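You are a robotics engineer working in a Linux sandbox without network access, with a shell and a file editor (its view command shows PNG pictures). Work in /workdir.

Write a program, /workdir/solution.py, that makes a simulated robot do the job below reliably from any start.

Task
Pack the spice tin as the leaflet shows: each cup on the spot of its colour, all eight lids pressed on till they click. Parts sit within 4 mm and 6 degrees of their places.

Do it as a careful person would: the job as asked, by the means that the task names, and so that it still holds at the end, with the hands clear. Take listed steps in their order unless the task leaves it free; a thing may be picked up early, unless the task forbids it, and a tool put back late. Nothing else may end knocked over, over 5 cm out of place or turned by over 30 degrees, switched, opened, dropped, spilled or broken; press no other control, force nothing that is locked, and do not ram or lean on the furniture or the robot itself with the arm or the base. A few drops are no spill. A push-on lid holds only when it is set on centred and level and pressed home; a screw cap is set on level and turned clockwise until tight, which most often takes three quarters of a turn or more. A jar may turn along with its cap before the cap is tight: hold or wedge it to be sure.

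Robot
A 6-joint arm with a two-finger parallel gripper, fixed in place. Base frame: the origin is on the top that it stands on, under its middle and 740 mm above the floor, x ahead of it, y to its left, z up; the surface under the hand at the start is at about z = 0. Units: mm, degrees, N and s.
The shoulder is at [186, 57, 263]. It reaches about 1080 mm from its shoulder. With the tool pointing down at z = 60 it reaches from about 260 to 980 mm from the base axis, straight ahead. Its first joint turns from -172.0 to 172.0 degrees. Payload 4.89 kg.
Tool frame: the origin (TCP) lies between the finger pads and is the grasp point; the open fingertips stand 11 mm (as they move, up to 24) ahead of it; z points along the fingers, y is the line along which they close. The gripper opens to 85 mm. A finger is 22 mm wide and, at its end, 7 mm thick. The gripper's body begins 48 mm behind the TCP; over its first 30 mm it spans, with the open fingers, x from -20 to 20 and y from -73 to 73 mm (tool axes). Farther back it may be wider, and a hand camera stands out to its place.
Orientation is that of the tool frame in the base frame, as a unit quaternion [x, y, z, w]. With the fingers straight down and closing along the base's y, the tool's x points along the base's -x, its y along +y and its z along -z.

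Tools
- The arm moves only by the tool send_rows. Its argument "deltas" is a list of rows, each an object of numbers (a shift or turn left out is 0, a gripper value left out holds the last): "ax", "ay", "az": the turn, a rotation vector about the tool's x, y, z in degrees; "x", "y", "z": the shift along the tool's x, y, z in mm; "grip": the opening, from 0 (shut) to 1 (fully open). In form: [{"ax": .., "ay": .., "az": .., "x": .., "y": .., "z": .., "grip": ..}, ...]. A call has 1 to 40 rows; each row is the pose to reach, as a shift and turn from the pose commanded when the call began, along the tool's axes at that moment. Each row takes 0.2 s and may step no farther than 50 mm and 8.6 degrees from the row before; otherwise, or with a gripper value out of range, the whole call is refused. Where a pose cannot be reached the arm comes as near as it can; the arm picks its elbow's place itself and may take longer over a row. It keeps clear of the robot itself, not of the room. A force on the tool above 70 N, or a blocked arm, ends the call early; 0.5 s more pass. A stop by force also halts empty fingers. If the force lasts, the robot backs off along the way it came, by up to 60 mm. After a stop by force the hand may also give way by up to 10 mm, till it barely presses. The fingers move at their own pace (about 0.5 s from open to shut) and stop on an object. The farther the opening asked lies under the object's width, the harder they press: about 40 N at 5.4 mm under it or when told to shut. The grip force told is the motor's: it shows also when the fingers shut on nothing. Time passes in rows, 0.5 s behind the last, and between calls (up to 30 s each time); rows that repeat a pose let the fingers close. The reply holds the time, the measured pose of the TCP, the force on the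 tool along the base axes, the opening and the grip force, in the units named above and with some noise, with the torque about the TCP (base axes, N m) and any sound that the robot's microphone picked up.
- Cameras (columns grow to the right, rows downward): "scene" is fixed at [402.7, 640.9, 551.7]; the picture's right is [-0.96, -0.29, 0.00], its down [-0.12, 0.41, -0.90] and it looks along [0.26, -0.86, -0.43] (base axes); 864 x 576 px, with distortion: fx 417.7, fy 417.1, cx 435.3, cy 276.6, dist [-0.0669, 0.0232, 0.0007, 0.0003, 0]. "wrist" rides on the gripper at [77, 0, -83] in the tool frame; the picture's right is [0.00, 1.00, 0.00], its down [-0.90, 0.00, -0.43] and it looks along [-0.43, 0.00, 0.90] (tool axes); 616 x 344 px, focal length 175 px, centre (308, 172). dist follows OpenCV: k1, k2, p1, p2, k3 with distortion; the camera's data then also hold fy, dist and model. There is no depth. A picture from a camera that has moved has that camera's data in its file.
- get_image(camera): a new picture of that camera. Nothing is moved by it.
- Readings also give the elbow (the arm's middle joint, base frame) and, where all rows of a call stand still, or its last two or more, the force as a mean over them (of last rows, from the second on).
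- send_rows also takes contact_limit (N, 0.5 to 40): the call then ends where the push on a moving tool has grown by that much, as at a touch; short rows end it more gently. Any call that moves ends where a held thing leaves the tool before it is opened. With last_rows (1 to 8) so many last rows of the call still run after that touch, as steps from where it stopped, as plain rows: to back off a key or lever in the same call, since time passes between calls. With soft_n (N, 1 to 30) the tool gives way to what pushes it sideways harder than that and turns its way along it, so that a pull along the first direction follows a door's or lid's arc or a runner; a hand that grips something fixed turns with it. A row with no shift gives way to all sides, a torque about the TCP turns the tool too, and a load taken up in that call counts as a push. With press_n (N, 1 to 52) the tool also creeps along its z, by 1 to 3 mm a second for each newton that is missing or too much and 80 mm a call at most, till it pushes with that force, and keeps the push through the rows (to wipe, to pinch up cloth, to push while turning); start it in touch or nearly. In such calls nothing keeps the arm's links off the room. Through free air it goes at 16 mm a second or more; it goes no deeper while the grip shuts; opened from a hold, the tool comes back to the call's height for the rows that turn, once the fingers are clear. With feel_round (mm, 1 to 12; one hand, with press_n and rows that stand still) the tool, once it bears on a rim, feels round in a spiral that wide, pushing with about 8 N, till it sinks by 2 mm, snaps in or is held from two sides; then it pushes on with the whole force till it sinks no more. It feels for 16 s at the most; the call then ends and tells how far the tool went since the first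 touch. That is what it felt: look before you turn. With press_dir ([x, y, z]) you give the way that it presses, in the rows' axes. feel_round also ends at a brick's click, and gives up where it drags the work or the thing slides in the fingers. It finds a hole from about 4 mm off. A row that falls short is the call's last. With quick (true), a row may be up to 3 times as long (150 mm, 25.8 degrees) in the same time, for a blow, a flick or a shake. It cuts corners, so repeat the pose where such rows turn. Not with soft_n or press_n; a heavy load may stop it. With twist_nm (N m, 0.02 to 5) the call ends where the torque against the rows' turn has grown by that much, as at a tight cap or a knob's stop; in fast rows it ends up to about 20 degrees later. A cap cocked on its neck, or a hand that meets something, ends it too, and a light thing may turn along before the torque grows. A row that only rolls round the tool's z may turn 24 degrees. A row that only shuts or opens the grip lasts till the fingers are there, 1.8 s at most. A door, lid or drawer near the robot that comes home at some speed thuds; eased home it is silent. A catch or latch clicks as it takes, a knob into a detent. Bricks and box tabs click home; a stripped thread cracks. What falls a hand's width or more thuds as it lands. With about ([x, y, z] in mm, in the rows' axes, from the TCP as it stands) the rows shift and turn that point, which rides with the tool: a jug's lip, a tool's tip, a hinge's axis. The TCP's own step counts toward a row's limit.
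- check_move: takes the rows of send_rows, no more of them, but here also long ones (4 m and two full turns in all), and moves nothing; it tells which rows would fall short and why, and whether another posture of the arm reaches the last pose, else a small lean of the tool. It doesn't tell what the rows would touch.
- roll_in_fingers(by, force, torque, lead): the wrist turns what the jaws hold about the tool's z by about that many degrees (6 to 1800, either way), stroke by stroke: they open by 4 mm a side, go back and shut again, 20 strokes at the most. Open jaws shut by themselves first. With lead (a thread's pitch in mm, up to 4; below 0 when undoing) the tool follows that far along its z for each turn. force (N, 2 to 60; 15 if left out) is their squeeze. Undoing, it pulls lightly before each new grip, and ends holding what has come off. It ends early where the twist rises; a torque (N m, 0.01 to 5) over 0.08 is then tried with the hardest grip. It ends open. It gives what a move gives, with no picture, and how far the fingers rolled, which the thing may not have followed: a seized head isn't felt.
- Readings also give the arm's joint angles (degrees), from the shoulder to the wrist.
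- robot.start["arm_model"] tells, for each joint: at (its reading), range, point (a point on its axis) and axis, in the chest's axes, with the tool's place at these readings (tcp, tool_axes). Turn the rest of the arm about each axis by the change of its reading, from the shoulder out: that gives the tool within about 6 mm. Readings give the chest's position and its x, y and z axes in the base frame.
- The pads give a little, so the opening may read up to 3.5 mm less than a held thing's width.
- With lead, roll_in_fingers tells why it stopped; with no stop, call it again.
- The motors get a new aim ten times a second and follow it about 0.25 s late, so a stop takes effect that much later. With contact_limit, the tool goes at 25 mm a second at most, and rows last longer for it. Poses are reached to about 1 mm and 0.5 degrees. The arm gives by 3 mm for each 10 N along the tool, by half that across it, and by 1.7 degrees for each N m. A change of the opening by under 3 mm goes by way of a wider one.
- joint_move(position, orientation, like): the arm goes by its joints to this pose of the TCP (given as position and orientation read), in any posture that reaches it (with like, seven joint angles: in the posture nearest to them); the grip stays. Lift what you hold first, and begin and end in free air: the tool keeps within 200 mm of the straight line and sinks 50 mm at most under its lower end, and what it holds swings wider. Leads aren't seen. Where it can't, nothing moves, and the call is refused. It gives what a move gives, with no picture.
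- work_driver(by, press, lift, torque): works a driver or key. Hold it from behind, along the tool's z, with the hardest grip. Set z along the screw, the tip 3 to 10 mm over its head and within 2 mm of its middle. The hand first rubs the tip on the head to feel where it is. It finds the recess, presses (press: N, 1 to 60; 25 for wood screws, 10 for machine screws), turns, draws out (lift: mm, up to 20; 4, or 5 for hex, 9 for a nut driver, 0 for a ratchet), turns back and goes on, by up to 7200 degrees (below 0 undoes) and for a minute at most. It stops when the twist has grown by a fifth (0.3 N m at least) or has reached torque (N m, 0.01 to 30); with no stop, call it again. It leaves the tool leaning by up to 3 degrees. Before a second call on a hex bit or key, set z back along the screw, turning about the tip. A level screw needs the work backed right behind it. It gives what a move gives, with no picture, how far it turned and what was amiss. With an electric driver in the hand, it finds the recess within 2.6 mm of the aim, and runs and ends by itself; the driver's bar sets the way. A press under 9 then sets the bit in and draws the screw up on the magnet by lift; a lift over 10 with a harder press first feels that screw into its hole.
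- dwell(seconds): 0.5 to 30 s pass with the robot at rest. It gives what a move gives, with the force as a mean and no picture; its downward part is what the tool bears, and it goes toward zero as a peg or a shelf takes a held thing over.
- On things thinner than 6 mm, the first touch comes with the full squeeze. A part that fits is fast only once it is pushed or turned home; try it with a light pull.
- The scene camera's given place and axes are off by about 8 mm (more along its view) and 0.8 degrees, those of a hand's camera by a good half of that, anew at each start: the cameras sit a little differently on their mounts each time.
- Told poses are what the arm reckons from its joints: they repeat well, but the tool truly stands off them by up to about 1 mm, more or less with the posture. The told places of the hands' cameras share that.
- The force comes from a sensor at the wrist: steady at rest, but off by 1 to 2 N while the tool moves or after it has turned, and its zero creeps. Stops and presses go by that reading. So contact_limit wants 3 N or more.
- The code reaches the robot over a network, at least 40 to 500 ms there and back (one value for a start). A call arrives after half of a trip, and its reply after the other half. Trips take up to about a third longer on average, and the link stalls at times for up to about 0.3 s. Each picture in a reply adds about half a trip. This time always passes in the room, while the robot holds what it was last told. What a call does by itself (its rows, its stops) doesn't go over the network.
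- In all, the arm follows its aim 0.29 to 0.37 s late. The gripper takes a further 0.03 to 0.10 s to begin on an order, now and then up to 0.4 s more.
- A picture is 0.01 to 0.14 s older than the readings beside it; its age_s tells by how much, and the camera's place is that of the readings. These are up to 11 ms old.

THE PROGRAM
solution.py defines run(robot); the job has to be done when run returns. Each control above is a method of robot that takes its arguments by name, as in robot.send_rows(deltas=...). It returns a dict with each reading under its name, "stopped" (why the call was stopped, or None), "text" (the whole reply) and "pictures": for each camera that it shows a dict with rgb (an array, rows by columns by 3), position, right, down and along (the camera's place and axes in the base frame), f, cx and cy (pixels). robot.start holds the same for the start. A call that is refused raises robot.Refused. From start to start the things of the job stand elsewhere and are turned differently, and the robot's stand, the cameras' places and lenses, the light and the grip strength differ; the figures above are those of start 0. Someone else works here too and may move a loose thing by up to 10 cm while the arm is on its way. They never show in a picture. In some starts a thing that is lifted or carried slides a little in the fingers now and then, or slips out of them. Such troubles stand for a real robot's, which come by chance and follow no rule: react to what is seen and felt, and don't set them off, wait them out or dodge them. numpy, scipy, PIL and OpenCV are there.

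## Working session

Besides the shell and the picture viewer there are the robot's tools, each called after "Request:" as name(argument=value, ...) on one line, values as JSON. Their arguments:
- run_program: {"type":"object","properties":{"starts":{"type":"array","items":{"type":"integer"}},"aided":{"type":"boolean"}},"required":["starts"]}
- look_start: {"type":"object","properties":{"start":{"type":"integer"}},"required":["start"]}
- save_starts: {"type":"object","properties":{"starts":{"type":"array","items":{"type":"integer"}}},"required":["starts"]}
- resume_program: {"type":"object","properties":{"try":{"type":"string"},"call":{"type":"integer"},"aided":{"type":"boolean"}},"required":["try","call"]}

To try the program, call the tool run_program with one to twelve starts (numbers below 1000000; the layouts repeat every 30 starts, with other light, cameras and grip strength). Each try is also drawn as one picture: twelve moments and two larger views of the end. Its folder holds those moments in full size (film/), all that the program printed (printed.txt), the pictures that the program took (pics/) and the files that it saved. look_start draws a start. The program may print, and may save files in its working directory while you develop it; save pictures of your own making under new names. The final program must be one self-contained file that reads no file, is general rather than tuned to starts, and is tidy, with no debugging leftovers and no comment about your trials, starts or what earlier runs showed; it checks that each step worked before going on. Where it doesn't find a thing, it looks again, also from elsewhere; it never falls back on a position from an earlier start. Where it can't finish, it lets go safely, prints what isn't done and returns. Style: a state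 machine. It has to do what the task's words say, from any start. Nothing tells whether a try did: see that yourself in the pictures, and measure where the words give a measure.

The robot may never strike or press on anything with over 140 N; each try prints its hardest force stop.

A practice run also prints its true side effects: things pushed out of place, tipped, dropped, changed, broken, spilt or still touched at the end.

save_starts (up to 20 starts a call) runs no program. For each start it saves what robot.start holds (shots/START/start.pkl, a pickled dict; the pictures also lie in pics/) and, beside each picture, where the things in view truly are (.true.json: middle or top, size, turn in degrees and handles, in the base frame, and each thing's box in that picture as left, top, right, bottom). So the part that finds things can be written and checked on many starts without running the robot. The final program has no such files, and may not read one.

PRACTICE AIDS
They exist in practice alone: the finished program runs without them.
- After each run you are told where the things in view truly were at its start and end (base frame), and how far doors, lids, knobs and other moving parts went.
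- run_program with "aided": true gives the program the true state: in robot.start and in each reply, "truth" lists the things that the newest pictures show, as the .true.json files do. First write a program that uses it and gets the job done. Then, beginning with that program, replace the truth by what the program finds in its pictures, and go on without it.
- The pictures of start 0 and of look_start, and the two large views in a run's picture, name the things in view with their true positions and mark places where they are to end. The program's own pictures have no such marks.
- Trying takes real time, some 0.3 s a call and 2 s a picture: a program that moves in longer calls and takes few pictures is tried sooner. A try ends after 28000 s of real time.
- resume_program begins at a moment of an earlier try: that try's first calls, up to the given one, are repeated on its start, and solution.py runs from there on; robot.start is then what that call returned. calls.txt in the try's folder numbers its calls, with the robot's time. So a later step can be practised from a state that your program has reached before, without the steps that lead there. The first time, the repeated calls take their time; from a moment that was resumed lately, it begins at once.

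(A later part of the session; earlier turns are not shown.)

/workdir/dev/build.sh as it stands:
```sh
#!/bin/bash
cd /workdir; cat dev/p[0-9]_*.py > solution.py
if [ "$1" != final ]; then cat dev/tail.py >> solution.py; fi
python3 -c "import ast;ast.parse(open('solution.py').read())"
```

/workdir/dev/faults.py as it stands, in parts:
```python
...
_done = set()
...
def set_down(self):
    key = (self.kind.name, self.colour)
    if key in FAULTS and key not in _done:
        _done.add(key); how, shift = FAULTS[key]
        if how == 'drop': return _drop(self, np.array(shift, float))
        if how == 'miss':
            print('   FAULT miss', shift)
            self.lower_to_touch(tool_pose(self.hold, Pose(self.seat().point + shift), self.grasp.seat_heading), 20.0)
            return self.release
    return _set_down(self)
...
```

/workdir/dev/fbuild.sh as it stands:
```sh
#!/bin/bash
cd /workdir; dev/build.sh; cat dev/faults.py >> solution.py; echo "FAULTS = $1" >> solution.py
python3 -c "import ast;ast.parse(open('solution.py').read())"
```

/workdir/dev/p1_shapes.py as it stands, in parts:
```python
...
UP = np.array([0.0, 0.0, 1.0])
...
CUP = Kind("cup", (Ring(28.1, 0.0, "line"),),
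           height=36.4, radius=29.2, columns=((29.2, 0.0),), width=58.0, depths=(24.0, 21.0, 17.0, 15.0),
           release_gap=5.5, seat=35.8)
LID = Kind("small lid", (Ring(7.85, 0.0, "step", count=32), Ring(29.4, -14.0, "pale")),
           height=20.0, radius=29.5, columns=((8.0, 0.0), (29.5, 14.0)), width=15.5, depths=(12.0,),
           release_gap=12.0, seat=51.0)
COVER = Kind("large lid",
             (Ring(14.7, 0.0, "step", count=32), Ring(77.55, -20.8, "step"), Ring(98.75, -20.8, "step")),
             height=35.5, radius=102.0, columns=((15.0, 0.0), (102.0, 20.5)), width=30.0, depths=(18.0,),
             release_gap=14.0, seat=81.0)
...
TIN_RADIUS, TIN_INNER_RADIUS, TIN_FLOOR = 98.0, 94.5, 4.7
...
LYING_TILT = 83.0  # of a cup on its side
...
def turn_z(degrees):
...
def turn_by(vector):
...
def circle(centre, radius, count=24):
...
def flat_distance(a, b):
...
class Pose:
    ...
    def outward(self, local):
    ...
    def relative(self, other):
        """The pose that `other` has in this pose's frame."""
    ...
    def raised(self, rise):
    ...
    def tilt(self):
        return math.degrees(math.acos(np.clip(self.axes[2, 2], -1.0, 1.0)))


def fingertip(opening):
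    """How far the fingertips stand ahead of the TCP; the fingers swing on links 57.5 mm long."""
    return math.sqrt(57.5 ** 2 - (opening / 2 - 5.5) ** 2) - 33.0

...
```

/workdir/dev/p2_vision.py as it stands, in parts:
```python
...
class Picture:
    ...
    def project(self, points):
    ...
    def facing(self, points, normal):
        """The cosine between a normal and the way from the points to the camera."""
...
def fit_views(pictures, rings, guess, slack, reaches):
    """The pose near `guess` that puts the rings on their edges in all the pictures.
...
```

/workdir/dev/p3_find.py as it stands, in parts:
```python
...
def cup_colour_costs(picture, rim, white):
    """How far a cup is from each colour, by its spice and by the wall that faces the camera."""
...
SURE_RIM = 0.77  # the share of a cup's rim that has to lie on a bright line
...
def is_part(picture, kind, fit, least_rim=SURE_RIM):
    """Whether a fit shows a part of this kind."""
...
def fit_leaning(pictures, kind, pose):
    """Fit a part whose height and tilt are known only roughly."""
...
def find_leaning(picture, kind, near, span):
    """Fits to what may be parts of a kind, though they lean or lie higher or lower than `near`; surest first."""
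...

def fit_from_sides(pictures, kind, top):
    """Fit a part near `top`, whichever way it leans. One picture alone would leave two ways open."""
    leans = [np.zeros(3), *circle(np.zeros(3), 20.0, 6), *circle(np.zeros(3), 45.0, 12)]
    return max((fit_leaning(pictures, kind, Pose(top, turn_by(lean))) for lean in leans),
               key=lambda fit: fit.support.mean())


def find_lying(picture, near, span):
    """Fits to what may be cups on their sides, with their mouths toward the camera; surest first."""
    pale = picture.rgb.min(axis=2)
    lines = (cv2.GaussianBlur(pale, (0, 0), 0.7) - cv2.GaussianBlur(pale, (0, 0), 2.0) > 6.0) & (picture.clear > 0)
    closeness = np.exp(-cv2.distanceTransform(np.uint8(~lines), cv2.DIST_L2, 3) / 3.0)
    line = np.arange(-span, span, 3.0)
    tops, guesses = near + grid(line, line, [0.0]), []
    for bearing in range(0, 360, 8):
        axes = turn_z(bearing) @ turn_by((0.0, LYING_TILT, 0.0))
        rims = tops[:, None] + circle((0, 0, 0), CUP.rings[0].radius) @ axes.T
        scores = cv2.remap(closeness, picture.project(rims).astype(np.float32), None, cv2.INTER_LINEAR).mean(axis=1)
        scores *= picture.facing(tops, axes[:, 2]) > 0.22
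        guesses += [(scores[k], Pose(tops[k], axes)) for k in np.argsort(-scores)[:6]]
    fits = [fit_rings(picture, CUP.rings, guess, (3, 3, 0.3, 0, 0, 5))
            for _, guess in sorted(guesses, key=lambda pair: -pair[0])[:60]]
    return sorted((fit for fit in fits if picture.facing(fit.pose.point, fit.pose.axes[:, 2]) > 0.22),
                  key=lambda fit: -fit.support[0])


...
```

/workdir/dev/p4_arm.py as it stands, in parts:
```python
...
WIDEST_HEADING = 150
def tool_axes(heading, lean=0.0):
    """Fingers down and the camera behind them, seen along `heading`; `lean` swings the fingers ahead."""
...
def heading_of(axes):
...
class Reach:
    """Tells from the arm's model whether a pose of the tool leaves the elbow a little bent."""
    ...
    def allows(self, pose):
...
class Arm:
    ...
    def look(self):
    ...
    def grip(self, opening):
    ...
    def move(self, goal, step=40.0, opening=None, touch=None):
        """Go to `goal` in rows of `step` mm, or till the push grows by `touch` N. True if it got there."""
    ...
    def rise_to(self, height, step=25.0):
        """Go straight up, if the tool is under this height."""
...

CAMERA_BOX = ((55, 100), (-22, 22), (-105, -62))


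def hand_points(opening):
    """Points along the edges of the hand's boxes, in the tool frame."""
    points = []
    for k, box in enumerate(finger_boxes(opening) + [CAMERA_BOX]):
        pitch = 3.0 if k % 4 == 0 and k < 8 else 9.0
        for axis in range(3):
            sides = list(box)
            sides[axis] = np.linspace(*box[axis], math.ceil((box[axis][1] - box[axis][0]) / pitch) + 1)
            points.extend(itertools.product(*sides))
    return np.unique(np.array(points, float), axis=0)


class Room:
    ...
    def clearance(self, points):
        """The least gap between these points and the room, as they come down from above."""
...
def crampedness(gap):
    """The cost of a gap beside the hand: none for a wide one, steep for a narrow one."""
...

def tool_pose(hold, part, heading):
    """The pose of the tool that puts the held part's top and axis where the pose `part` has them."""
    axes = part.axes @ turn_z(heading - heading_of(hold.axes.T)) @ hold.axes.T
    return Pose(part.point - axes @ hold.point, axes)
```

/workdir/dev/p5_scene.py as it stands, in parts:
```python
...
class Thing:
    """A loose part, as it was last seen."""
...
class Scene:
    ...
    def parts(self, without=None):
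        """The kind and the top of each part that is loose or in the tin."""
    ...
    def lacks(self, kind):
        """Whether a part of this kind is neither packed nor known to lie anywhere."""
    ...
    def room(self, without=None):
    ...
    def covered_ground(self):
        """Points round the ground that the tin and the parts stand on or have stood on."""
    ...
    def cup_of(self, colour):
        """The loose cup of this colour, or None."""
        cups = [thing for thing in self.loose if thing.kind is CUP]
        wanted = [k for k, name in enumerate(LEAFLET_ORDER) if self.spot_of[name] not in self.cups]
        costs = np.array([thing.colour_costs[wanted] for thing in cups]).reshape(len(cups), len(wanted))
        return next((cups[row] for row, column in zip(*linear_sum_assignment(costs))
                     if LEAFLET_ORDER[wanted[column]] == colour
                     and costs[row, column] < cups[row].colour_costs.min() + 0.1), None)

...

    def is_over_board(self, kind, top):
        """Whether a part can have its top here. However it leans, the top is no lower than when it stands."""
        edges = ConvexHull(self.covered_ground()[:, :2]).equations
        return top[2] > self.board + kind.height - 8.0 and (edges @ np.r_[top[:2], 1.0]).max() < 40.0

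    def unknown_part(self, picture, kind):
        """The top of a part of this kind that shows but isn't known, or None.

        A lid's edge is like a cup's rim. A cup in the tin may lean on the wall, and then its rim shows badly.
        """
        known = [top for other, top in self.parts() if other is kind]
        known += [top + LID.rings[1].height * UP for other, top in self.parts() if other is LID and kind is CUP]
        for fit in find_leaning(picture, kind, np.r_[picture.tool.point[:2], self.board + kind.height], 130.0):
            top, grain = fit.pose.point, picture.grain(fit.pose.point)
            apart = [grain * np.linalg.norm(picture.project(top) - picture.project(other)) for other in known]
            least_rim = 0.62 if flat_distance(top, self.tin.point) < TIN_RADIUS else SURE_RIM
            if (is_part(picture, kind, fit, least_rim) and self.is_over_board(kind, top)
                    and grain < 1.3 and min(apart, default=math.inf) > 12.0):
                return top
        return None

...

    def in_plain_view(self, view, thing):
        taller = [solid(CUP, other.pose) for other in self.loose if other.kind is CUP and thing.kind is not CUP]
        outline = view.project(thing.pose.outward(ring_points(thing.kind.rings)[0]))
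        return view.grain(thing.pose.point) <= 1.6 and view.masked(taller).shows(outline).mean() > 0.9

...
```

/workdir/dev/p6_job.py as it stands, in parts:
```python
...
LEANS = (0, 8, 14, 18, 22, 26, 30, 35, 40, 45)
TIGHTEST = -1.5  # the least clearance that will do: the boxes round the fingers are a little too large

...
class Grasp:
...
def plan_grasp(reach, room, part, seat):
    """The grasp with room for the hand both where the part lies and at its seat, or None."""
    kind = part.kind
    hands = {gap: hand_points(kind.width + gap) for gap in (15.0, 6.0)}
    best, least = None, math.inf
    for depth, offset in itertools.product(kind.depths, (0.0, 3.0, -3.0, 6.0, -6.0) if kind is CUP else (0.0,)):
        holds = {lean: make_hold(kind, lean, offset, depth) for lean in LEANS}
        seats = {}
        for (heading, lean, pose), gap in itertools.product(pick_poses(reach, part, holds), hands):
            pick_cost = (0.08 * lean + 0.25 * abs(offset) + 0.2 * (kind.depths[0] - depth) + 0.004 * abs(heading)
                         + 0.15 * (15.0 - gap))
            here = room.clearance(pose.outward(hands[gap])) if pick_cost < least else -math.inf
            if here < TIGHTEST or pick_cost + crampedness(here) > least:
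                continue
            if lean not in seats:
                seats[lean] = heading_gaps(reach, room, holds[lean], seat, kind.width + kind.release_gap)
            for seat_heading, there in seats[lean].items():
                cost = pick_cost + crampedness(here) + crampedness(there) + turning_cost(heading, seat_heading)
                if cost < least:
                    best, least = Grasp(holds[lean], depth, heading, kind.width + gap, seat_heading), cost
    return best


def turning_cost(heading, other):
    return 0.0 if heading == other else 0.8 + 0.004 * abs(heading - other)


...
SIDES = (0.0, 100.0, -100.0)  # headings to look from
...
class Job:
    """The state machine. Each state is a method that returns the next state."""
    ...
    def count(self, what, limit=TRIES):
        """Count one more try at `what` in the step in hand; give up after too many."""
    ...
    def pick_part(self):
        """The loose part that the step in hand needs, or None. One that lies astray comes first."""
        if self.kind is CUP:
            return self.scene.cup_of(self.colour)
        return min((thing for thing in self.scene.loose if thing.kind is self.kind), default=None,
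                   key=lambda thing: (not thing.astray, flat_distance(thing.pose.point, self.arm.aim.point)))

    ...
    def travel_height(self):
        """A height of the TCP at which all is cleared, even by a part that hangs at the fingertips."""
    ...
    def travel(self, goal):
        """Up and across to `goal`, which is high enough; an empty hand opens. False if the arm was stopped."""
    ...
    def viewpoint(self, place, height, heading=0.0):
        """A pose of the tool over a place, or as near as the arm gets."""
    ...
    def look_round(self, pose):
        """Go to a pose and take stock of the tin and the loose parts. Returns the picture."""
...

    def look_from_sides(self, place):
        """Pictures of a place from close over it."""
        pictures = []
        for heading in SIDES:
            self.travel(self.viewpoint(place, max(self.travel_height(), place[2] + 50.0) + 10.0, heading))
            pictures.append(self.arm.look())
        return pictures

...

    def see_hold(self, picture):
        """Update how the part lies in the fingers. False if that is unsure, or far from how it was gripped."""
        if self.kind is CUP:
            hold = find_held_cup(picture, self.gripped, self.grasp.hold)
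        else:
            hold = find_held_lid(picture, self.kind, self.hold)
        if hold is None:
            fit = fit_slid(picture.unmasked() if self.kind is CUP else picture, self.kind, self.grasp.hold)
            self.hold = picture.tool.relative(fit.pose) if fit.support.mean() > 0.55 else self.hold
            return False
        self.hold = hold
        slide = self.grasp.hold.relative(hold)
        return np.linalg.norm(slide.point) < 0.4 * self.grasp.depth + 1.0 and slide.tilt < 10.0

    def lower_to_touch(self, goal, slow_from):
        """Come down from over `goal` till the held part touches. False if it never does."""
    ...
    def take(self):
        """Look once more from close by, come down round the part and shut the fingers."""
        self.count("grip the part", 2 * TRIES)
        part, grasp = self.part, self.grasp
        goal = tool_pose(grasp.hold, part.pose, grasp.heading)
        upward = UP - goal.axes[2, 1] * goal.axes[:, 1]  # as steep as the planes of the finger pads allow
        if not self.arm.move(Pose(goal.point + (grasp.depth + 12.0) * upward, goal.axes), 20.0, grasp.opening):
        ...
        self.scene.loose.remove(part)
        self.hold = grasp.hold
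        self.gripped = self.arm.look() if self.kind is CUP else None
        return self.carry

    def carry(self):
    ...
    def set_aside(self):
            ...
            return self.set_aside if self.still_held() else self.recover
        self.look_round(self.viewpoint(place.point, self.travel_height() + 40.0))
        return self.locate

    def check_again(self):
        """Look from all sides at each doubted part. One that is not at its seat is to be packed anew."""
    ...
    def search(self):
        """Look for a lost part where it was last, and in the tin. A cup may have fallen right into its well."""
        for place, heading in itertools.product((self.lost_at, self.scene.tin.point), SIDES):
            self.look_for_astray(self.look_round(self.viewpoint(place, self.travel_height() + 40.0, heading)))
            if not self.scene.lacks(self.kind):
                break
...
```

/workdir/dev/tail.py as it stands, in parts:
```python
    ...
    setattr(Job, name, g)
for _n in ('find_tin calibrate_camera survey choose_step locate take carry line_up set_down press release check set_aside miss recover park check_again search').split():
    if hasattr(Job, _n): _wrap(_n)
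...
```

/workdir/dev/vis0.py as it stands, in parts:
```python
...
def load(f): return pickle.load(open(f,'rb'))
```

View /workdir/m.png

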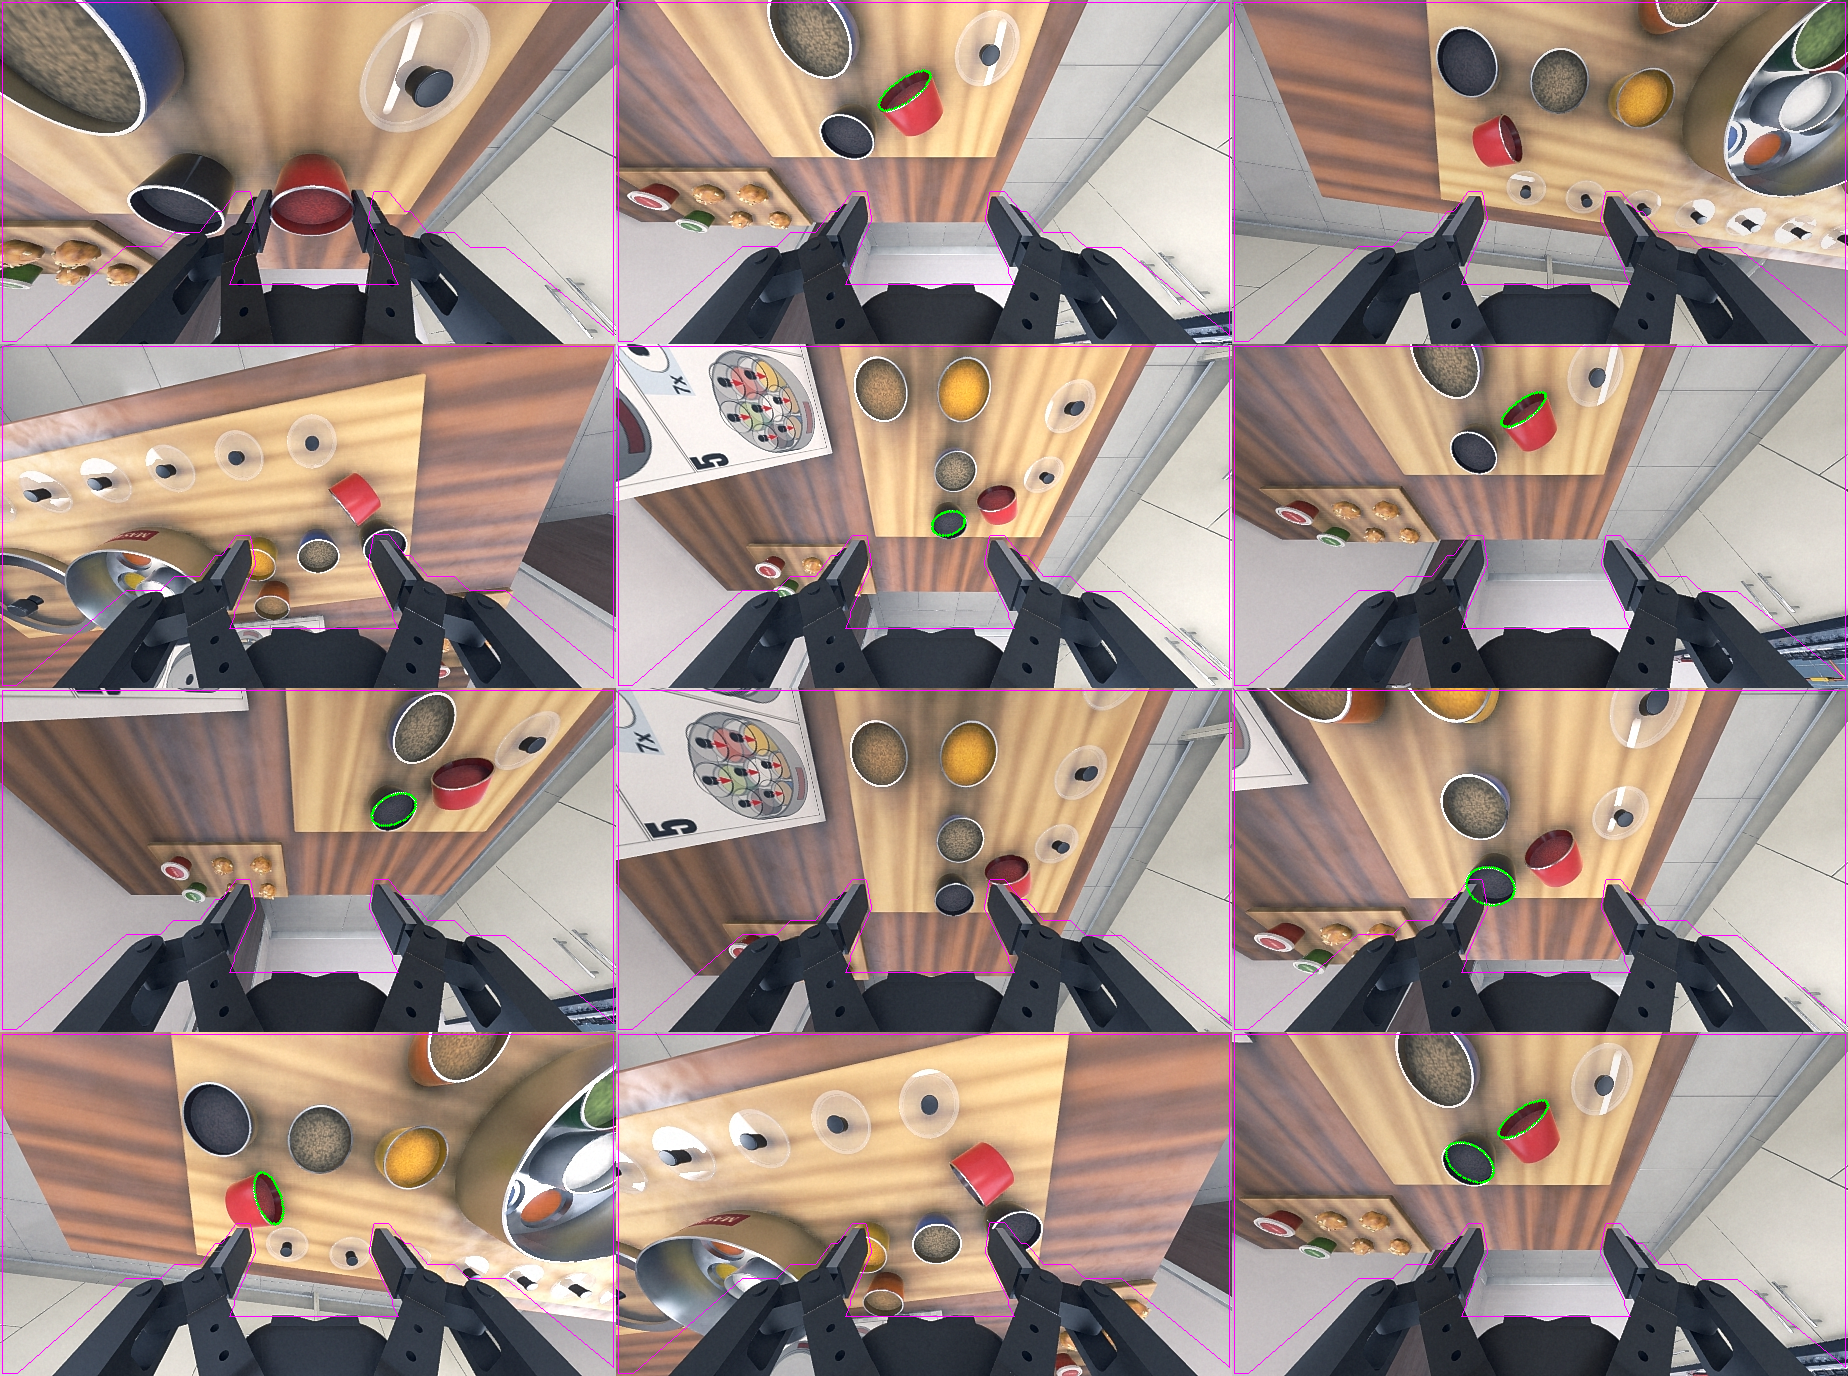

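```bash
cd /workdir; python3 - <<'E'
def edit(p, pairs):
    s=open(p).read()
    for a,b in pairs:
        if isinstance(a,tuple):
            i=s.index(a[0]); j=s.index(a[1],i); s=s[:i]+b+s[j:]
        else:
            assert s.count(a)==1,(p,a,s.count(a)); s=s.replace(a,b)
    open(p,'w').write(s)

edit('dev/p1_shapes.py',[('''        return math.degrees(math.acos(np.clip(self.axes[2, 2], -1.0, 1.0)))
''','''        return math.degrees(math.acos(np.clip(self.axes[2, 2], -1.0, 1.0)))

    @property
    def lying(self):
        return self.tilt > LYING_TILT - 10.0
''')])

edit('dev/p3_find.py',[(('def fit_from_sides(','def find_lying('),'''def fit_from_sides(pictures, kind, guess):
    """Fit a part near `guess`, whichever way it leans. One picture alone would leave two ways open."""
    if guess.lying:
        return fit_views(pictures, kind.rings, guess, (3, 3, 1, 1, 1, 5), (4.0, 2.5, 1.5))
    leans = [np.zeros(3), *circle(np.zeros(3), 20.0, 6), *circle(np.zeros(3), 45.0, 12)]
    return max((fit_leaning(pictures, kind, Pose(guess.point, turn_by(lean))) for lean in leans),
               key=lambda fit: fit.support.mean())


''')])

edit('dev/p4_arm.py',[
('''CAMERA_BOX = ((55, 100), (-22, 22), (-105, -62))
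''','''CAMERA_BOX = ((55, 100), (-22, 22), (-105, -62))
WRIST_BOX = ((-45, 45), (-45, 45), (-280, -170))
'''),
('[CAMERA_BOX]):','[CAMERA_BOX, WRIST_BOX]):'),
('''def tool_pose(''','''def side_hold(lean):
    """The pose of a cup in the frame of a tool that grips it just under its rim, leaning far from its axis."""
    axes = tool_axes(0.0, lean)
    return Pose(-7.0 * UP + (16.0 - fingertip(CUP.width)) * axes[:, 2], axes).relative(Pose(np.zeros(3)))


def tool_pose('''),
])

edit('dev/p5_scene.py',[(('    def unknown_part(','    def in_plain_view('),'''    def unknown_parts(self, picture, kind):
        """Poses of parts of this kind that seem to show but aren't known: one that lies, and one that leans.

        A lid's edge is like a cup's rim. The rim of a cup that lies, or leans on the tin's wall, shows badly.
        """
        known = [top for other, top in self.parts() if other is kind]
        known += [top + LID.rings[1].height * UP for other, top in self.parts() if other is LID and kind is CUP]

        def is_unknown(fit):
            top, grain = fit.pose.point, picture.grain(fit.pose.point)
            apart = [grain * np.linalg.norm(picture.project(top) - picture.project(other)) for other in known]
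            in_tin = flat_distance(top, self.tin.point) < TIN_RADIUS
            return (is_part(picture, kind, fit, 0.62 if in_tin != fit.pose.lying else SURE_RIM)
                    and self.can_be_at(kind, fit.pose) and grain < 1.3 and min(apart, default=math.inf) > 12.0)

        under = np.r_[picture.tool.point[:2], self.board]
        lying = find_lying(picture, under + CUP.radius * UP, 150.0) if kind is CUP else []
        for fits in (lying, find_leaning(picture, kind, under + kind.height * UP, 130.0)):
            yield from itertools.islice((fit.pose for fit in fits if is_unknown(fit)), 1)

    def note_astray(self, pictures, kind, guess):
        """Enter a part that doesn't stand level on the board, if pictures from several sides show it."""
        fit = fit_from_sides(pictures, kind, guess)
        front = max(pictures, key=lambda picture: picture.facing(fit.pose.point, fit.pose.axes[:, 2]))
        costs = cup_colour_costs(front, fit.pose.point, self.white) if kind is CUP else None
        if kind is CUP and costs is None:
            return
        if fit.support.min() > 0.5 and self.can_be_at(kind, fit.pose):
            self.loose.append(Thing(kind, fit.pose, front.grain(guess.point), costs, astray=True))

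'''),
(('    def is_over_board(','    def unknown_parts('),'''    def can_be_at(self, kind, pose):
        """Whether a part at this pose would be over the board. One that leans is no lower than one that stands."""
        edges = ConvexHull(self.covered_ground()[:, :2]).equations
        lowest = self.board + (kind.radius - 3.0 if pose.lying else kind.height - 8.0)
        return pose.point[2] > lowest and (edges @ np.r_[pose.point[:2], 1.0]).max() < 40.0

'''),
('''        """The loose cup of this colour, or None."""
        cups = [thing for thing in self.loose if thing.kind is CUP]
''','''        """The loose cup of this colour, or None. All the loose cups have to be right way up."""
        cups = [thing for thing in self.loose if thing.kind is CUP]
'''),
])

edit('dev/p6_job.py',[
('''TIGHTEST = ''','''SIDE_LEANS = (50, 55, 60, 65, 70, 77, 85, 95, 105)  # from the axis of a cup that lies on its side
TIGHTEST = '''),
('''def turning_cost(''','''def plan_side_grasp(reach, room, cup):
    """The grasp by which a cup on its side can be turned the most upright, or None."""
    opening = CUP.width + 15.0
    hand, best, least = hand_points(opening), None, math.inf
    for lean, sign, heading in itertools.product(SIDE_LEANS, (1, -1), range(-180, 180, 5)):
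        hold = side_hold(sign * lean)
        pose = tool_pose(hold, cup.pose, heading)
        if (pose.axes[2, 2] < -0.8 and abs(heading_of(pose.axes)) <= WIDEST_HEADING
                and reach.allows(pose) and reach.allows(pose.raised(90.0))):
            gap = room.clearance(pose.outward(hand))
            cost = crampedness(gap) + 0.1 * lean + 4.0 * abs(pose.axes[2, 1])
            if gap > 0.0 and cost < least:
                best, least = Grasp(hold, CUP.radius + 16.0, heading, opening, heading), cost
    return best


def turning_cost('''),
('''    """The grasp with room for the hand both where the part lies and at its seat, or None."""
''','''    """The grasp with room for the hand both where the part lies and at its seat, or None."""
    if part.pose.lying:
        return plan_side_grasp(reach, room, part)
'''),
('''        """The loose part that the step in hand needs, or None. One that lies astray comes first."""
        if self.kind is CUP:
            return self.scene.cup_of(self.colour)
''','''        """The loose part that the step in hand needs, or None. One that lies astray comes first."""
        if self.kind is CUP:
            return next((cup for cup in self.scene.loose if cup.pose.lying), None) or self.scene.cup_of(self.colour)
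'''),
(('    def look_from_sides(','    def see_hold('),'''    def look_from_sides(self, place, headings=SIDES):
        """Pictures of a place from close over it."""
        pictures = []
        for heading in headings:
            self.travel(self.viewpoint(place, max(self.travel_height(), place[2] + 50.0) + 10.0, heading))
            pictures.append(self.arm.look())
        return pictures

    def look_into_mouth(self, cup):
        """Two pictures of a cup on its side, from before its mouth."""
        mouth = cup.axes[:, 2]
        headings = math.degrees(math.atan2(-mouth[1], -mouth[0])) + np.array([-30.0, 30.0])
        return self.look_from_sides(cup.point + 30.0 * mouth, np.clip(headings, -WIDEST_HEADING, WIDEST_HEADING))

    def look_for_astray(self, picture):
        """If a part for the step in hand is missing and the picture shows one astray, see that from more sides."""
        for guess in self.scene.unknown_parts(picture, self.kind) if self.scene.lacks(self.kind) else ():
            if self.scene.lacks(self.kind):
                pictures = self.look_into_mouth(guess) if guess.lying else self.look_from_sides(guess.point)
                self.scene.note_astray(pictures, self.kind, guess)

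'''),
('''        self.hold = grasp.hold
        self.gripped =''','''        self.hold = grasp.hold
        if part.pose.lying:
            return self.stand_up
        self.gripped ='''),
('''        self.look_round(self.viewpoint(place.point, self.travel_height() + 40.0))
        return self.locate

    def check_again''','''        self.lost_at = place.point
        return self.search

    def stand_up(self):
        """A cup was gripped on its side: set it aside as upright as the hand can, so that it settles on its foot."""
        lean = math.degrees(math.atan2(self.hold.axes[2, 0], -self.hold.axes[2, 2]))
        self.hold = Pose(self.hold.point, tool_axes(0.0, np.clip(lean, -35.0, 35.0)).T)
        return self.set_aside

    def check_again'''),
('''        for place, heading in itertools.product((self.lost_at, self.scene.tin.point), SIDES):
''','''        for place, heading in itertools.product((self.lost_at, self.scene.tin.point), SIDES + (WIDEST_HEADING,)):
'''),
])
edit('dev/tail.py',[('set_aside miss','set_aside stand_up miss')])
E
cat >> dev/faults.py <<'E'

_carry = Job.carry
def carry(self):
    key = (self.kind.name, self.colour)
    if key in FAULTS and key not in _done and FAULTS[key][0] == 'lay':
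        _done.add(key); x, y, bearing = FAULTS[key][1]
        arm = self.arm
        lean = math.degrees(math.atan2(self.hold.axes[2, 0], -self.hold.axes[2, 2]))
        # turn the cup past its tipping angle and let go
        opts = []
        for tool_lean in (-45.0, 45.0):
            tilt = tool_lean - lean
            heading = (bearing + (0 if tilt < 0 else 180) + 180) % 360 - 180
            if abs(tilt) > 56 and abs(heading) <= 155: opts.append((tool_lean, heading, tilt))
        if not opts: opts = [(lean - 64.0, bearing, -64.0)]
        tool_lean, heading, tilt = opts[0]
        axes = tool_axes(heading, tool_lean)
        top = np.array([x, y, self.scene.board + 39.0])
        goal = Pose(top - axes @ self.hold.point, axes)
        print('   FAULT lay', x, y, bearing, 'tilt', round(tilt), 'reach', self.reach.allows(goal))
        arm.rise_to(170.0); arm.move(goal.raised(170 - goal.point[2]), 30.0)
        self.lower_to_touch(goal, 16.0)
        arm.grip(80.0); arm.move(arm.aim.raised(90.0), 10.0)
        self.hold, self.lost_at = None, top
        return self.search
    return _carry(self)
Job.carry = carry
E
sed -i "s/    if key in FAULTS and key not in _done:$/    if key in FAULTS and key not in _done and FAULTS[key][0] != 'lay':/" dev/faults.py
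cat > dev/t24.py <<'E'
exec(open('/workdir/dev/load.py').read())
L=pickle.load(open('runs/026_start3694/log.pkl','rb'))
R=Reach(L[0][2]); print('hand',R.hand,'wrist',R.wrist,len(hand_points(73)))
for lean in (55,-55,100):
    h=side_hold(lean); print(lean, math.degrees(math.atan2(h.axes[2,0],-h.axes[2,2])), h.point)
sc=object.__new__(Scene); sc.tin=Pose(np.array([700,-35,17.5])); sc.board=12.8; sc.cups={}; sc.lids=set(); sc.covered=False
sc.loose=[Thing(CUP,Pose(np.array([x,y,49.2]))) for x,y in ((865,-10),(1045,-10),(955,-10),(865,-100))]+[Thing(LID,Pose(np.array([x,133,32.8]))) for x in range(430,971,90)]+[Thing(COVER,Pose(np.array([450,-35,48.3])))]
sc.ground=np.vstack([circle((1045,-100,0),29),circle((1045,80,0),29)]); sc.ground=sc.covered_ground()
for mid in ((1011,64),(960,-85),(870,60),(1040,-90)):
    row=[]
    for b in range(-150,181,30):
        ax=turn_z(b)@turn_by((0,83,0)); cup=Thing(CUP,Pose(np.r_[mid,39.6]+18.2*ax[:,2],ax),astray=True)
        g=plan_side_grasp(R,sc.room(),cup)
        if g is None: row.append(f'{b}:none'); continue
        P=tool_pose(g.hold,cup.pose,g.heading)
        row.append(f"{b}:l{math.degrees(math.atan2(g.hold.axes[2,0],-g.hold.axes[2,2])):.0f}/h{heading_of(P.axes):.0f}/g{sc.room().clearance(P.outward(hand_points(73))):.0f}")
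    print(mid,' '.join(row))
E
python3 dev/t24.py; awk 'length>120' dev/p[0-9]_*.py
```

```text
hand 242.06952000000004 wrist 100.00449999999998 722
55 55.00000000000001 [-5.73  0.   -0.54]
-55 -55.00000000000001 [ 5.73  0.   -0.54]
100 100.0 [-6.89  0.    4.69]
(1011, 64) -150:l50/h-149/g4 -120:l50/h-119/g3 -90:l-65/h91/g6 -60:l-95/h121/g7 -30:l95/h-29/g10 0:l105/h-1/g1 30:l95/h29/g5 60:l105/h60/g9 90:l85/h89/g8 120:l50/h120/g12 150:l50/h150/g12 180:l-50/h-0/g7
(960, -85) -150:l50/h-150/g7 -120:l55/h-120/g10 -90:l55/h-89/g8 -60:l77/h-59/g11 -30:l85/h-30/g16 0:l85/h1/g1 30:none 60:l77/h59/g9 90:l50/h90/g12 120:l50/h120/g5 150:none 180:l-77/h-1/g1
(870, 60) -150:none -120:l50/h-119/g5 -90:l50/h-90/g10 -60:l60/h-61/g4 -30:none 0:none 30:l-65/h-150/g7 60:l50/h60/g12 90:l50/h90/g12 120:l50/h120/g12 150:l50/h149/g3 180:none
(1040, -90) -150:l50/h-150/g12 -120:l55/h-119/g5 -90:l85/h-87/g1 -60:l-105/h121/g6 -30:l105/h-29/g9 0:l105/h1/g3 30:l105/h28/g2 60:l95/h58/g3 90:l85/h87/g1 120:l50/h119/g7 150:l60/h148/g2 180:l-50/h-1/g6
```

```bash
cd /workdir; dev/fbuild.sh "{('cup','white'):('lay',(1020,-90,125)), ('cup','red'):('lay',(1000,70,-150)), ('cup','orange'):('lay',(985,-90,-150)), ('cup','blue'):('lay',(920,10,90)), ('cup','black'):('lay',(870,0,60))}"
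```

```text
(no output)
```

Request:
run_program(starts=[3694,22], aided=true)

```text
start 3694: the program ran to its end; ended at 717 s after 407 calls; force stops 0; side effects: wj cup black was dropped, not set down; wj cup white was dropped, not set down; wj cup red was dropped, not set down; picture: runs/027_start3694/film.png
truly, at the start (base frame, mm): spice tin middle [700.0, -35.0, 42.0], turned -180.0 degrees; white spice cup middle [1045.0, -100.0, 30.0], turned -180.0 degrees; yellow spice cup middle [865.0, -10.0, 30.0], turned -180.0 degrees; red spice cup middle [1045.0, 80.0, 30.0], turned -180.0 degrees; green spice cup middle [955.0, -100.0, 30.0], turned -180.0 degrees; black spice cup middle [1045.0, -10.0, 30.0], turned -180.0 degrees; blue spice cup middle [955.0, -10.0, 30.0], turned -180.0 degrees; orange spice cup middle [865.0, -100.0, 30.0], turned -180.0 degrees; small clear lid middle [970.0, 133.0, 22.0], turned -180.0 degrees; small clear lid middle [880.0, 133.0, 22.0], turned -180.0 degrees; small clear lid middle [790.0, 133.0, 22.0], turned -180.0 degrees; small clear lid middle [700.0, 133.0, 22.0], turned -180.0 degrees; small clear lid middle [610.0, 133.0, 22.0], turned -180.0 degrees; small clear lid middle [520.0, 133.0, 22.0], turned -180.0 degrees; small clear lid middle [430.0, 133.0, 22.0], turned -180.0 degrees; large window lid middle [450.0, -35.0, 31.0], turned 180.0 degrees
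truly, at the end (base frame, mm): spice tin middle [699.0, -30.0, 42.0], turned 180.0 degrees; white spice cup middle [700.0, -31.0, 34.0], turned -171.0 degrees; yellow spice cup middle [638.0, -31.0, 34.0], turned 180.0 degrees; red spice cup middle [669.0, -84.0, 34.0], turned 32.0 degrees; green spice cup middle [730.0, -84.0, 34.0], turned -180.0 degrees; black spice cup middle [762.0, -30.0, 34.0], turned -169.0 degrees; blue spice cup middle [731.0, 24.0, 34.0], turned -87.0 degrees; orange spice cup middle [668.0, 24.0, 34.0], turned 121.0 degrees; small clear lid middle [731.0, 24.0, 58.0], turned -180.0 degrees; small clear lid middle [638.0, -31.0, 58.0], turned 180.0 degrees; small clear lid middle [730.0, -84.0, 58.0], turned -180.0 degrees; small clear lid middle [700.0, -31.0, 58.0], turned -180.0 degrees; small clear lid middle [669.0, -84.0, 58.0], turned -180.0 degrees; small clear lid middle [668.0, 24.0, 58.0], turned -180.0 degrees; small clear lid middle [762.0, -30.0, 58.0], turned -174.0 degrees; large window lid middle [699.0, -30.0, 81.0], turned 180.0 degrees
The tin is packed: seven cups on their spots, and all eight lids clicked. cpu 85

start 22: the program ran to its end; ended at 96 s after 52 calls; force stops 0; side effects: none; picture: runs/027_start22/film.png
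truly, at the start (base frame, mm): spice tin middle [701.0, -30.0, 42.0], turned 177.0 degrees; white spice cup middle [1043.0, -111.0, 30.0], turned 177.0 degrees; yellow spice cup middle [867.0, -13.0, 30.0], turned 177.0 degrees; red spice cup middle [1051.0, 69.0, 30.0], turned 177.0 degrees; green spice cup middle [953.0, -107.0, 30.0], turned 177.0 degrees; blue spice cup middle [957.0, -17.0, 30.0], turned 177.0 degrees; orange spice cup middle [863.0, -103.0, 30.0], turned 177.0 degrees; small clear lid middle [978.0, 125.0, 22.0], turned 177.0 degrees; small clear lid middle [889.0, 129.0, 22.0], turned 177.0 degrees; small clear lid middle [799.0, 133.0, 22.0], turned 177.0 degrees; small clear lid middle [709.0, 137.0, 22.0], turned 177.0 degrees; small clear lid middle [619.0, 141.0, 22.0], turned 177.0 degrees; small clear lid middle [529.0, 145.0, 22.0], turned 177.0 degrees; small clear lid middle [439.0, 149.0, 22.0], turned 177.0 degrees; large window lid middle [452.0, -19.0, 31.0], turned 177.0 degrees
truly, at the end (base frame, mm): spice tin middle [701.0, -30.0, 42.0], turned 177.0 degrees; white spice cup middle [1086.0, -119.0, 39.0], turned -127.0 degrees; yellow spice cup middle [867.0, -13.0, 30.0], turned 177.0 degrees; red spice cup middle [1051.0, 69.0, 30.0], turned 177.0 degrees; green spice cup middle [953.0, -107.0, 30.0], turned 177.0 degrees; black spice cup middle [1047.0, -21.0, 30.0], turned 177.0 degrees; blue spice cup middle [957.0, -17.0, 30.0], turned 177.0 degrees; orange spice cup middle [863.0, -103.0, 30.0], turned 177.0 degrees; small clear lid middle [978.0, 125.0, 22.0], turned 177.0 degrees; small clear lid middle [889.0, 129.0, 22.0], turned 177.0 degrees; small clear lid middle [799.0, 133.0, 22.0], turned 177.0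 degrees; small clear lid middle [709.0, 137.0, 22.0], turned 177.0 degrees; small clear lid middle [619.0, 141.0, 22.0], turned 177.0 degrees; small clear lid middle [529.0, 145.0, 22.0], turned 177.0 degrees; small clear lid middle [439.0, 149.0, 22.0], turned 177.0 degrees; large window lid middle [452.0, -19.0, 31.0], turned 177.0 degrees
Not finished: 3 tries to find room to grip the part were not enough (the white cup). Still to do: the white cup, the green cup, the red cup, the yellow cup, the orange cup, the blue cup, the black cup, the lid of the white cup, the lid of the green cup, the lid of the red cup, the lid of the yellow cup, the lid of the orange cup, the lid of the blue cup, the lid of the black cup, the large lid. cpu 23
```

```bash
cd /workdir; for s in 3694 22; do echo == $s; grep -A13 FAULT runs/027_start$s/trace.txt | cut -c1-200 | grep -v "^--"; done
```

```text
== 3694
   FAULT lay 1020 -90 125 tilt -67 reach True
     [29] [1041.2  -99.5  170.5] w 58.0 lim None ['out of reach, approached as far as the arm can: row 2 (row 2: joint 3 at its end (1 is at the shoulder)']
     [30] [1040.6  -99.4  169.9] w 58.0 lim None ['out of reach, approached as far as the arm can: row 1 (row 1: joint 3 at its end (1 is at the shoulder)']
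     [31] [1040.4  -99.4  169.8] w 80.1 lim None ['heard: thud']
     [32] [1038.5  -99.4  189.4] w 80.1 lim None ['out of reach, approached as far as the arm can: row 3 (row 3: joint 3 at its end (1 is at the shoulder)']
 32 search>locate 
 35 locate>take at [1039.5 -100.8   49.2] tilt 0 true [1039. -101.   30.] head 0->0 lean 18 hold [-2.9  0.  -4.8] depth 24 open 73.0
 37 take>carry 
 42 carry>line_up 
 44 line_up>set_down slid [ 0.1  0.  -0.2] tilt 0.3 w 57.2 est-true [0.1 0.2 0.7] tt 0 tin-true [-0.3 -0.4] gap 8.8
     [48] [698.5 -35.   47.6] w 57.2 lim 4.0 ['stopped in row 11: TOUCH']
 45 set_down>release over seat -0.2
 50 check>choose_step tin [700.4 -35.5] -0.1 cup off [0. 0.]
 53 choose_step>locate ======== green cup t=91.7
   FAULT lay 1000 70 -150 tilt -63 reach True
     [80] [1036.2   79.4  169.6] w 58.5 lim None ['out of reach, approached as far as the arm can: row 2 (row 2: joint 3 at its end (1 is at the shoulder)']
     [81] [1035.1   79.2  169.4] w 58.5 lim None ['out of reach, approached as far as the arm can: row 1 (row 1: joint 3 at its end (1 is at the shoulder)']
     [82] [1035.1   79.3  169.4] w 80.1 lim None ['heard: thud']
     [83] [1033.    79.4  189.4] w 80.1 lim None ['out of reach, approached as far as the arm can: row 3 (row 3: joint 3 at its end (1 is at the shoulder)']
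 83 search>locate 
 86 locate>take at [1038.3   78.5   49.2] tilt 0 true [1038.   79.   30.] head 0->-140 lean 18 hold [-2.9  0.   4.6] depth 15 open 73.0
 88 take>carry 
 93 carry>line_up 
 95 line_up>set_down slid [-0.3  0.7  0.3] tilt 0.0 w 57.7 est-true [ 0.5 -0.4  1. ] tt 0 tin-true [ 0.2 -0.6] gap 2.0
     [99] [672.4 -85.3  57.1] w 57.7 lim 4.0 ['stopped in row 12: TOUCH']
 96 set_down>release over seat 0.1
101 check>check_again tin [700.2 -35.5] -0.1 cup off [0.3 1.1] DOUBT [('cup', 0)]
104 check_again>choose_step 
   FAULT lay 985 -90 -150 tilt -64 reach True
     [138] [983.9 -90.  171.6] w 57.2 lim None ['the forearm leant on something, up to 31 N']
     [139] [983.9 -90.1 171.6] w 57.2 lim None ['the forearm leant on something, up to 6 N']
     [140] [984.5 -92.4  71.3] w 57.2 lim 6.0 ['the forearm leant on something, up to 23 N']
     [141] [983.9 -91.2  54.7] w 57.2 lim 4.0 ['the forearm leant on something, up to 14 N', 'stopped in row 17: TOUCH']
     [145] [926.3 -78.9 148.8] w 85.3 lim None ['out of reach, approached as far as the arm can: row 12 (row 12: joint 3 at its end (1 is at the shoulder)']
143 search>locate cup [969.6 -90.7  43.7] mid [985.8 -82.9  40.7] tilt 81 true [986. -82.  40.] 83
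151 locate>take at [969.6 -90.7  43.7] tilt 81 true [986. -82.  40.] head 175->175 lean 50 hold [ 5.4  0.  -1. ] depth 45 open 73.0
153 take>stand_up 
156 stand_up>set_aside 
     [161] [860.6 -24.2  51.9] w 58.0 lim 4.0 ['stopped in row 16: TOUCH']
156 set_aside>search 
163 search>locate 
166 locate>take at [859.8 -25.3  49.2] tilt 0 true [860. -25.  30.] head -50->-70 lean 0 hold [-3.   0.   2.5] depth 17 open 73.0
   FAULT lay 920 10 90 tilt -64 reach True
     [192] [957.1  -7.3 169.7] w 0.0 lim None ['stopped in row 6: the held thing left the tool']
     [193] [947.   -3.1 169. ] w 0.0 lim None ['out of reach, approached as far as the arm can: row 3 (row 3: joint 3 at its end (1 is at the shoulder)']
     [194] [942.9  -2.4 168.5] w 0.0 lim None ['out of reach, approached as far as the arm can: row 1 (row 1: joint 3 at its end (1 is at the shoulder)']
     [196] [940.8  -2.5 187.7] w 80.3 lim None ['out of reach, approached as far as the arm can: row 3 (row 3: joint 3 at its end (1 is at the shoulder)']
196 search>locate cup [871.4  11.   43.5] mid [889.    7.1  40.6] tilt 81 true [889.   8.  40.] 83
203 locate>take at [871.4  11.   43.5] tilt 81 true [889.   8.  40.] head -180->-180 lean 70 hold [6.6 0.  1.1] depth 45 open 73.0
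205 take>stand_up 
208 stand_up>set_aside 
     [210] [852.1  26.9 154.2] w 0.0 lim None ['stopped in row 12: the held thing left the tool']
208 set_aside>recover 
210 recover>search 
210 search>locate 
212 locate>take at [859.   26.7  49.2] tilt 0 true [859.  27.  30.] head 50->50 lean 0 hold [3.  0.  2.5] depth 17 open 73.0
   FAULT lay 870 0 60 tilt -67 reach False
     [239] [1016.    -7.4  168.7] w 58.0 lim None ['out of reach, approached as far as the arm can: row 3 (row 3: joint 3 at its end (1 is at the shoulder)']
     [240] [1011.4   -6.9  169.1] w 58.0 lim None ['out of reach, approached as far as the arm can: row 1 (row 1: joint 3 at its end (1 is at the shoulder)']
     [241] [1011.2   -6.9  169.3] w 80.1 lim None ['heard: thud']
     [242] [1008.8   -7.2  186.7] w 80.1 lim None ['out of reach, approached as far as the arm can: row 3 (row 3: joint 3 at its end (1 is at the shoulder)']
242 search>locate 
244 locate>take at [981.3 -14.1  49.2] tilt 0 true [981. -14.  30.] head 0->0 lean 8 hold [ 5.9  0.  -2.6] depth 21 open 73.0
246 take>carry 
251 carry>line_up 
253 line_up>set_down slid [-0.   0.  -0.2] tilt 0.0 w 56.7 est-true [0.2 0.2 1.8] tt 0 tin-true [ 0.6 -0.4] gap 0.3
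     [257] [768.3 -29.7  52. ] w 56.7 lim 4.0 ['stopped in row 11: TOUCH']
254 set_down>release over seat 0.5
259 check>choose_step tin [699.4 -30.4] 0.0 cup off [-0.1  0.1]
262 choose_step>locate ======== lid of the white cup t=487.0
== 22
   FAULT lay 1020 -90 125 tilt -63 reach True
     [28] [1037.1 -110.1  169.8] w 58.1 lim None ['out of reach, approached as far as the arm can: row 1 (row 1: joint 3 at its end (1 is at the shoulder)']
     [29] [1035.6 -110.   169.6] w 58.1 lim None ['out of reach, approached as far as the arm can: row 1 (row 1: joint 3 at its end (1 is at the shoulder)']
     [30] [1035.6 -110.   169.5] w 79.4 lim None ['heard: thud']
     [31] [1034.1 -109.9  187.4] w 79.4 lim None ['out of reach, approached as far as the arm can: row 3 (row 3: joint 3 at its end (1 is at the shoulder)']
 31 search>locate cup [1097.7 -123.    41.3] mid [1115.2 -127.4   39.1] tilt 83 true [1086. -119.   39.] 85
 45 locate>locate 
 47 locate>locate 
 49 locate>locate 
 51 park>None 
Not finished: 3 tries to find room to grip the part were not enough (the white cup). Still to do: the white cup, the green cup, the red cup, the yellow cup, the orange cup, the blue cup, the black cup
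```

```bash
cd /workdir; python3 - <<'E'
import cv2,numpy as np,json,pickle
d='runs/026_start3694/pics/'
a=cv2.imread(d+'000_scene.png')[150:420,230:560]; a=cv2.resize(a,None,fx=2.5,fy=2.5,interpolation=cv2.INTER_CUBIC)
b=cv2.imread(d+'003_wrist.png')[:,0:330]; b=cv2.resize(b,None,fx=2,fy=2,interpolation=cv2.INTER_CUBIC)
h=max(a.shape[0],b.shape[0]); pad=lambda i:np.pad(i,((0,h-i.shape[0]),(0,0),(0,0)))
cv2.imwrite('m.png',np.hstack([pad(a),pad(b)])); print(a.shape,b.shape)
print(open(d+'000_scene.json').read()); print(open(d+'003_wrist.json').read())
s=pickle.load(open('runs/026_start3694/log.pkl','rb'))[0][2]; print({k:np.round(v,2).tolist() for k,v in s['arm_model'].items() if k in('point','axis','tcp')})
E
```

```text
(675, 825, 3) (688, 660, 3)
{"position": [401.5, 638.6, 549.3], "right": [-0.9902, -0.1395, 0.0], "down": [-0.0723, 0.5132, -0.8552], "along": [0.1193, -0.8469, -0.5183], "f": 362.8, "cx": 435.3, "cy": 276.6, "fy": 362.3, "dist": [-0.0669, 0.0232, 0.0007, 0.0003, 0], "model": "radial", "age_s": 0.068}
{"position": [572.2, -1.6, 428.6], "right": [-0.0006, 1.0, 0.0001], "down": [0.9022, 0.0004, 0.4312], "along": [0.4312, 0.0003, -0.9022], "f": 174.7, "cx": 308.0, "cy": 172.0, "age_s": 0.02}
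{'point': [[60.0, 0.0, 0.0], [-8.7, 119.7, 0.0], [-8.7, 119.7, 0.0], [5.5, -23.2, 420.9], [331.3, 163.6, 308.6], [268.1, 273.8, 308.6], [354.9, 323.6, 208.6]], 'axis': [[0.0, 0.0, 1.0], [-0.5, 0.87, 0.0], [0.0, 0.0, 0.0], [-0.5, 0.87, 0.0], [0.5, -0.87, 0.0], [-0.87, -0.5, -0.0], [0.0, 0.0, -1.0]], 'tcp': [355.0, 323.6, 66.6]}
```

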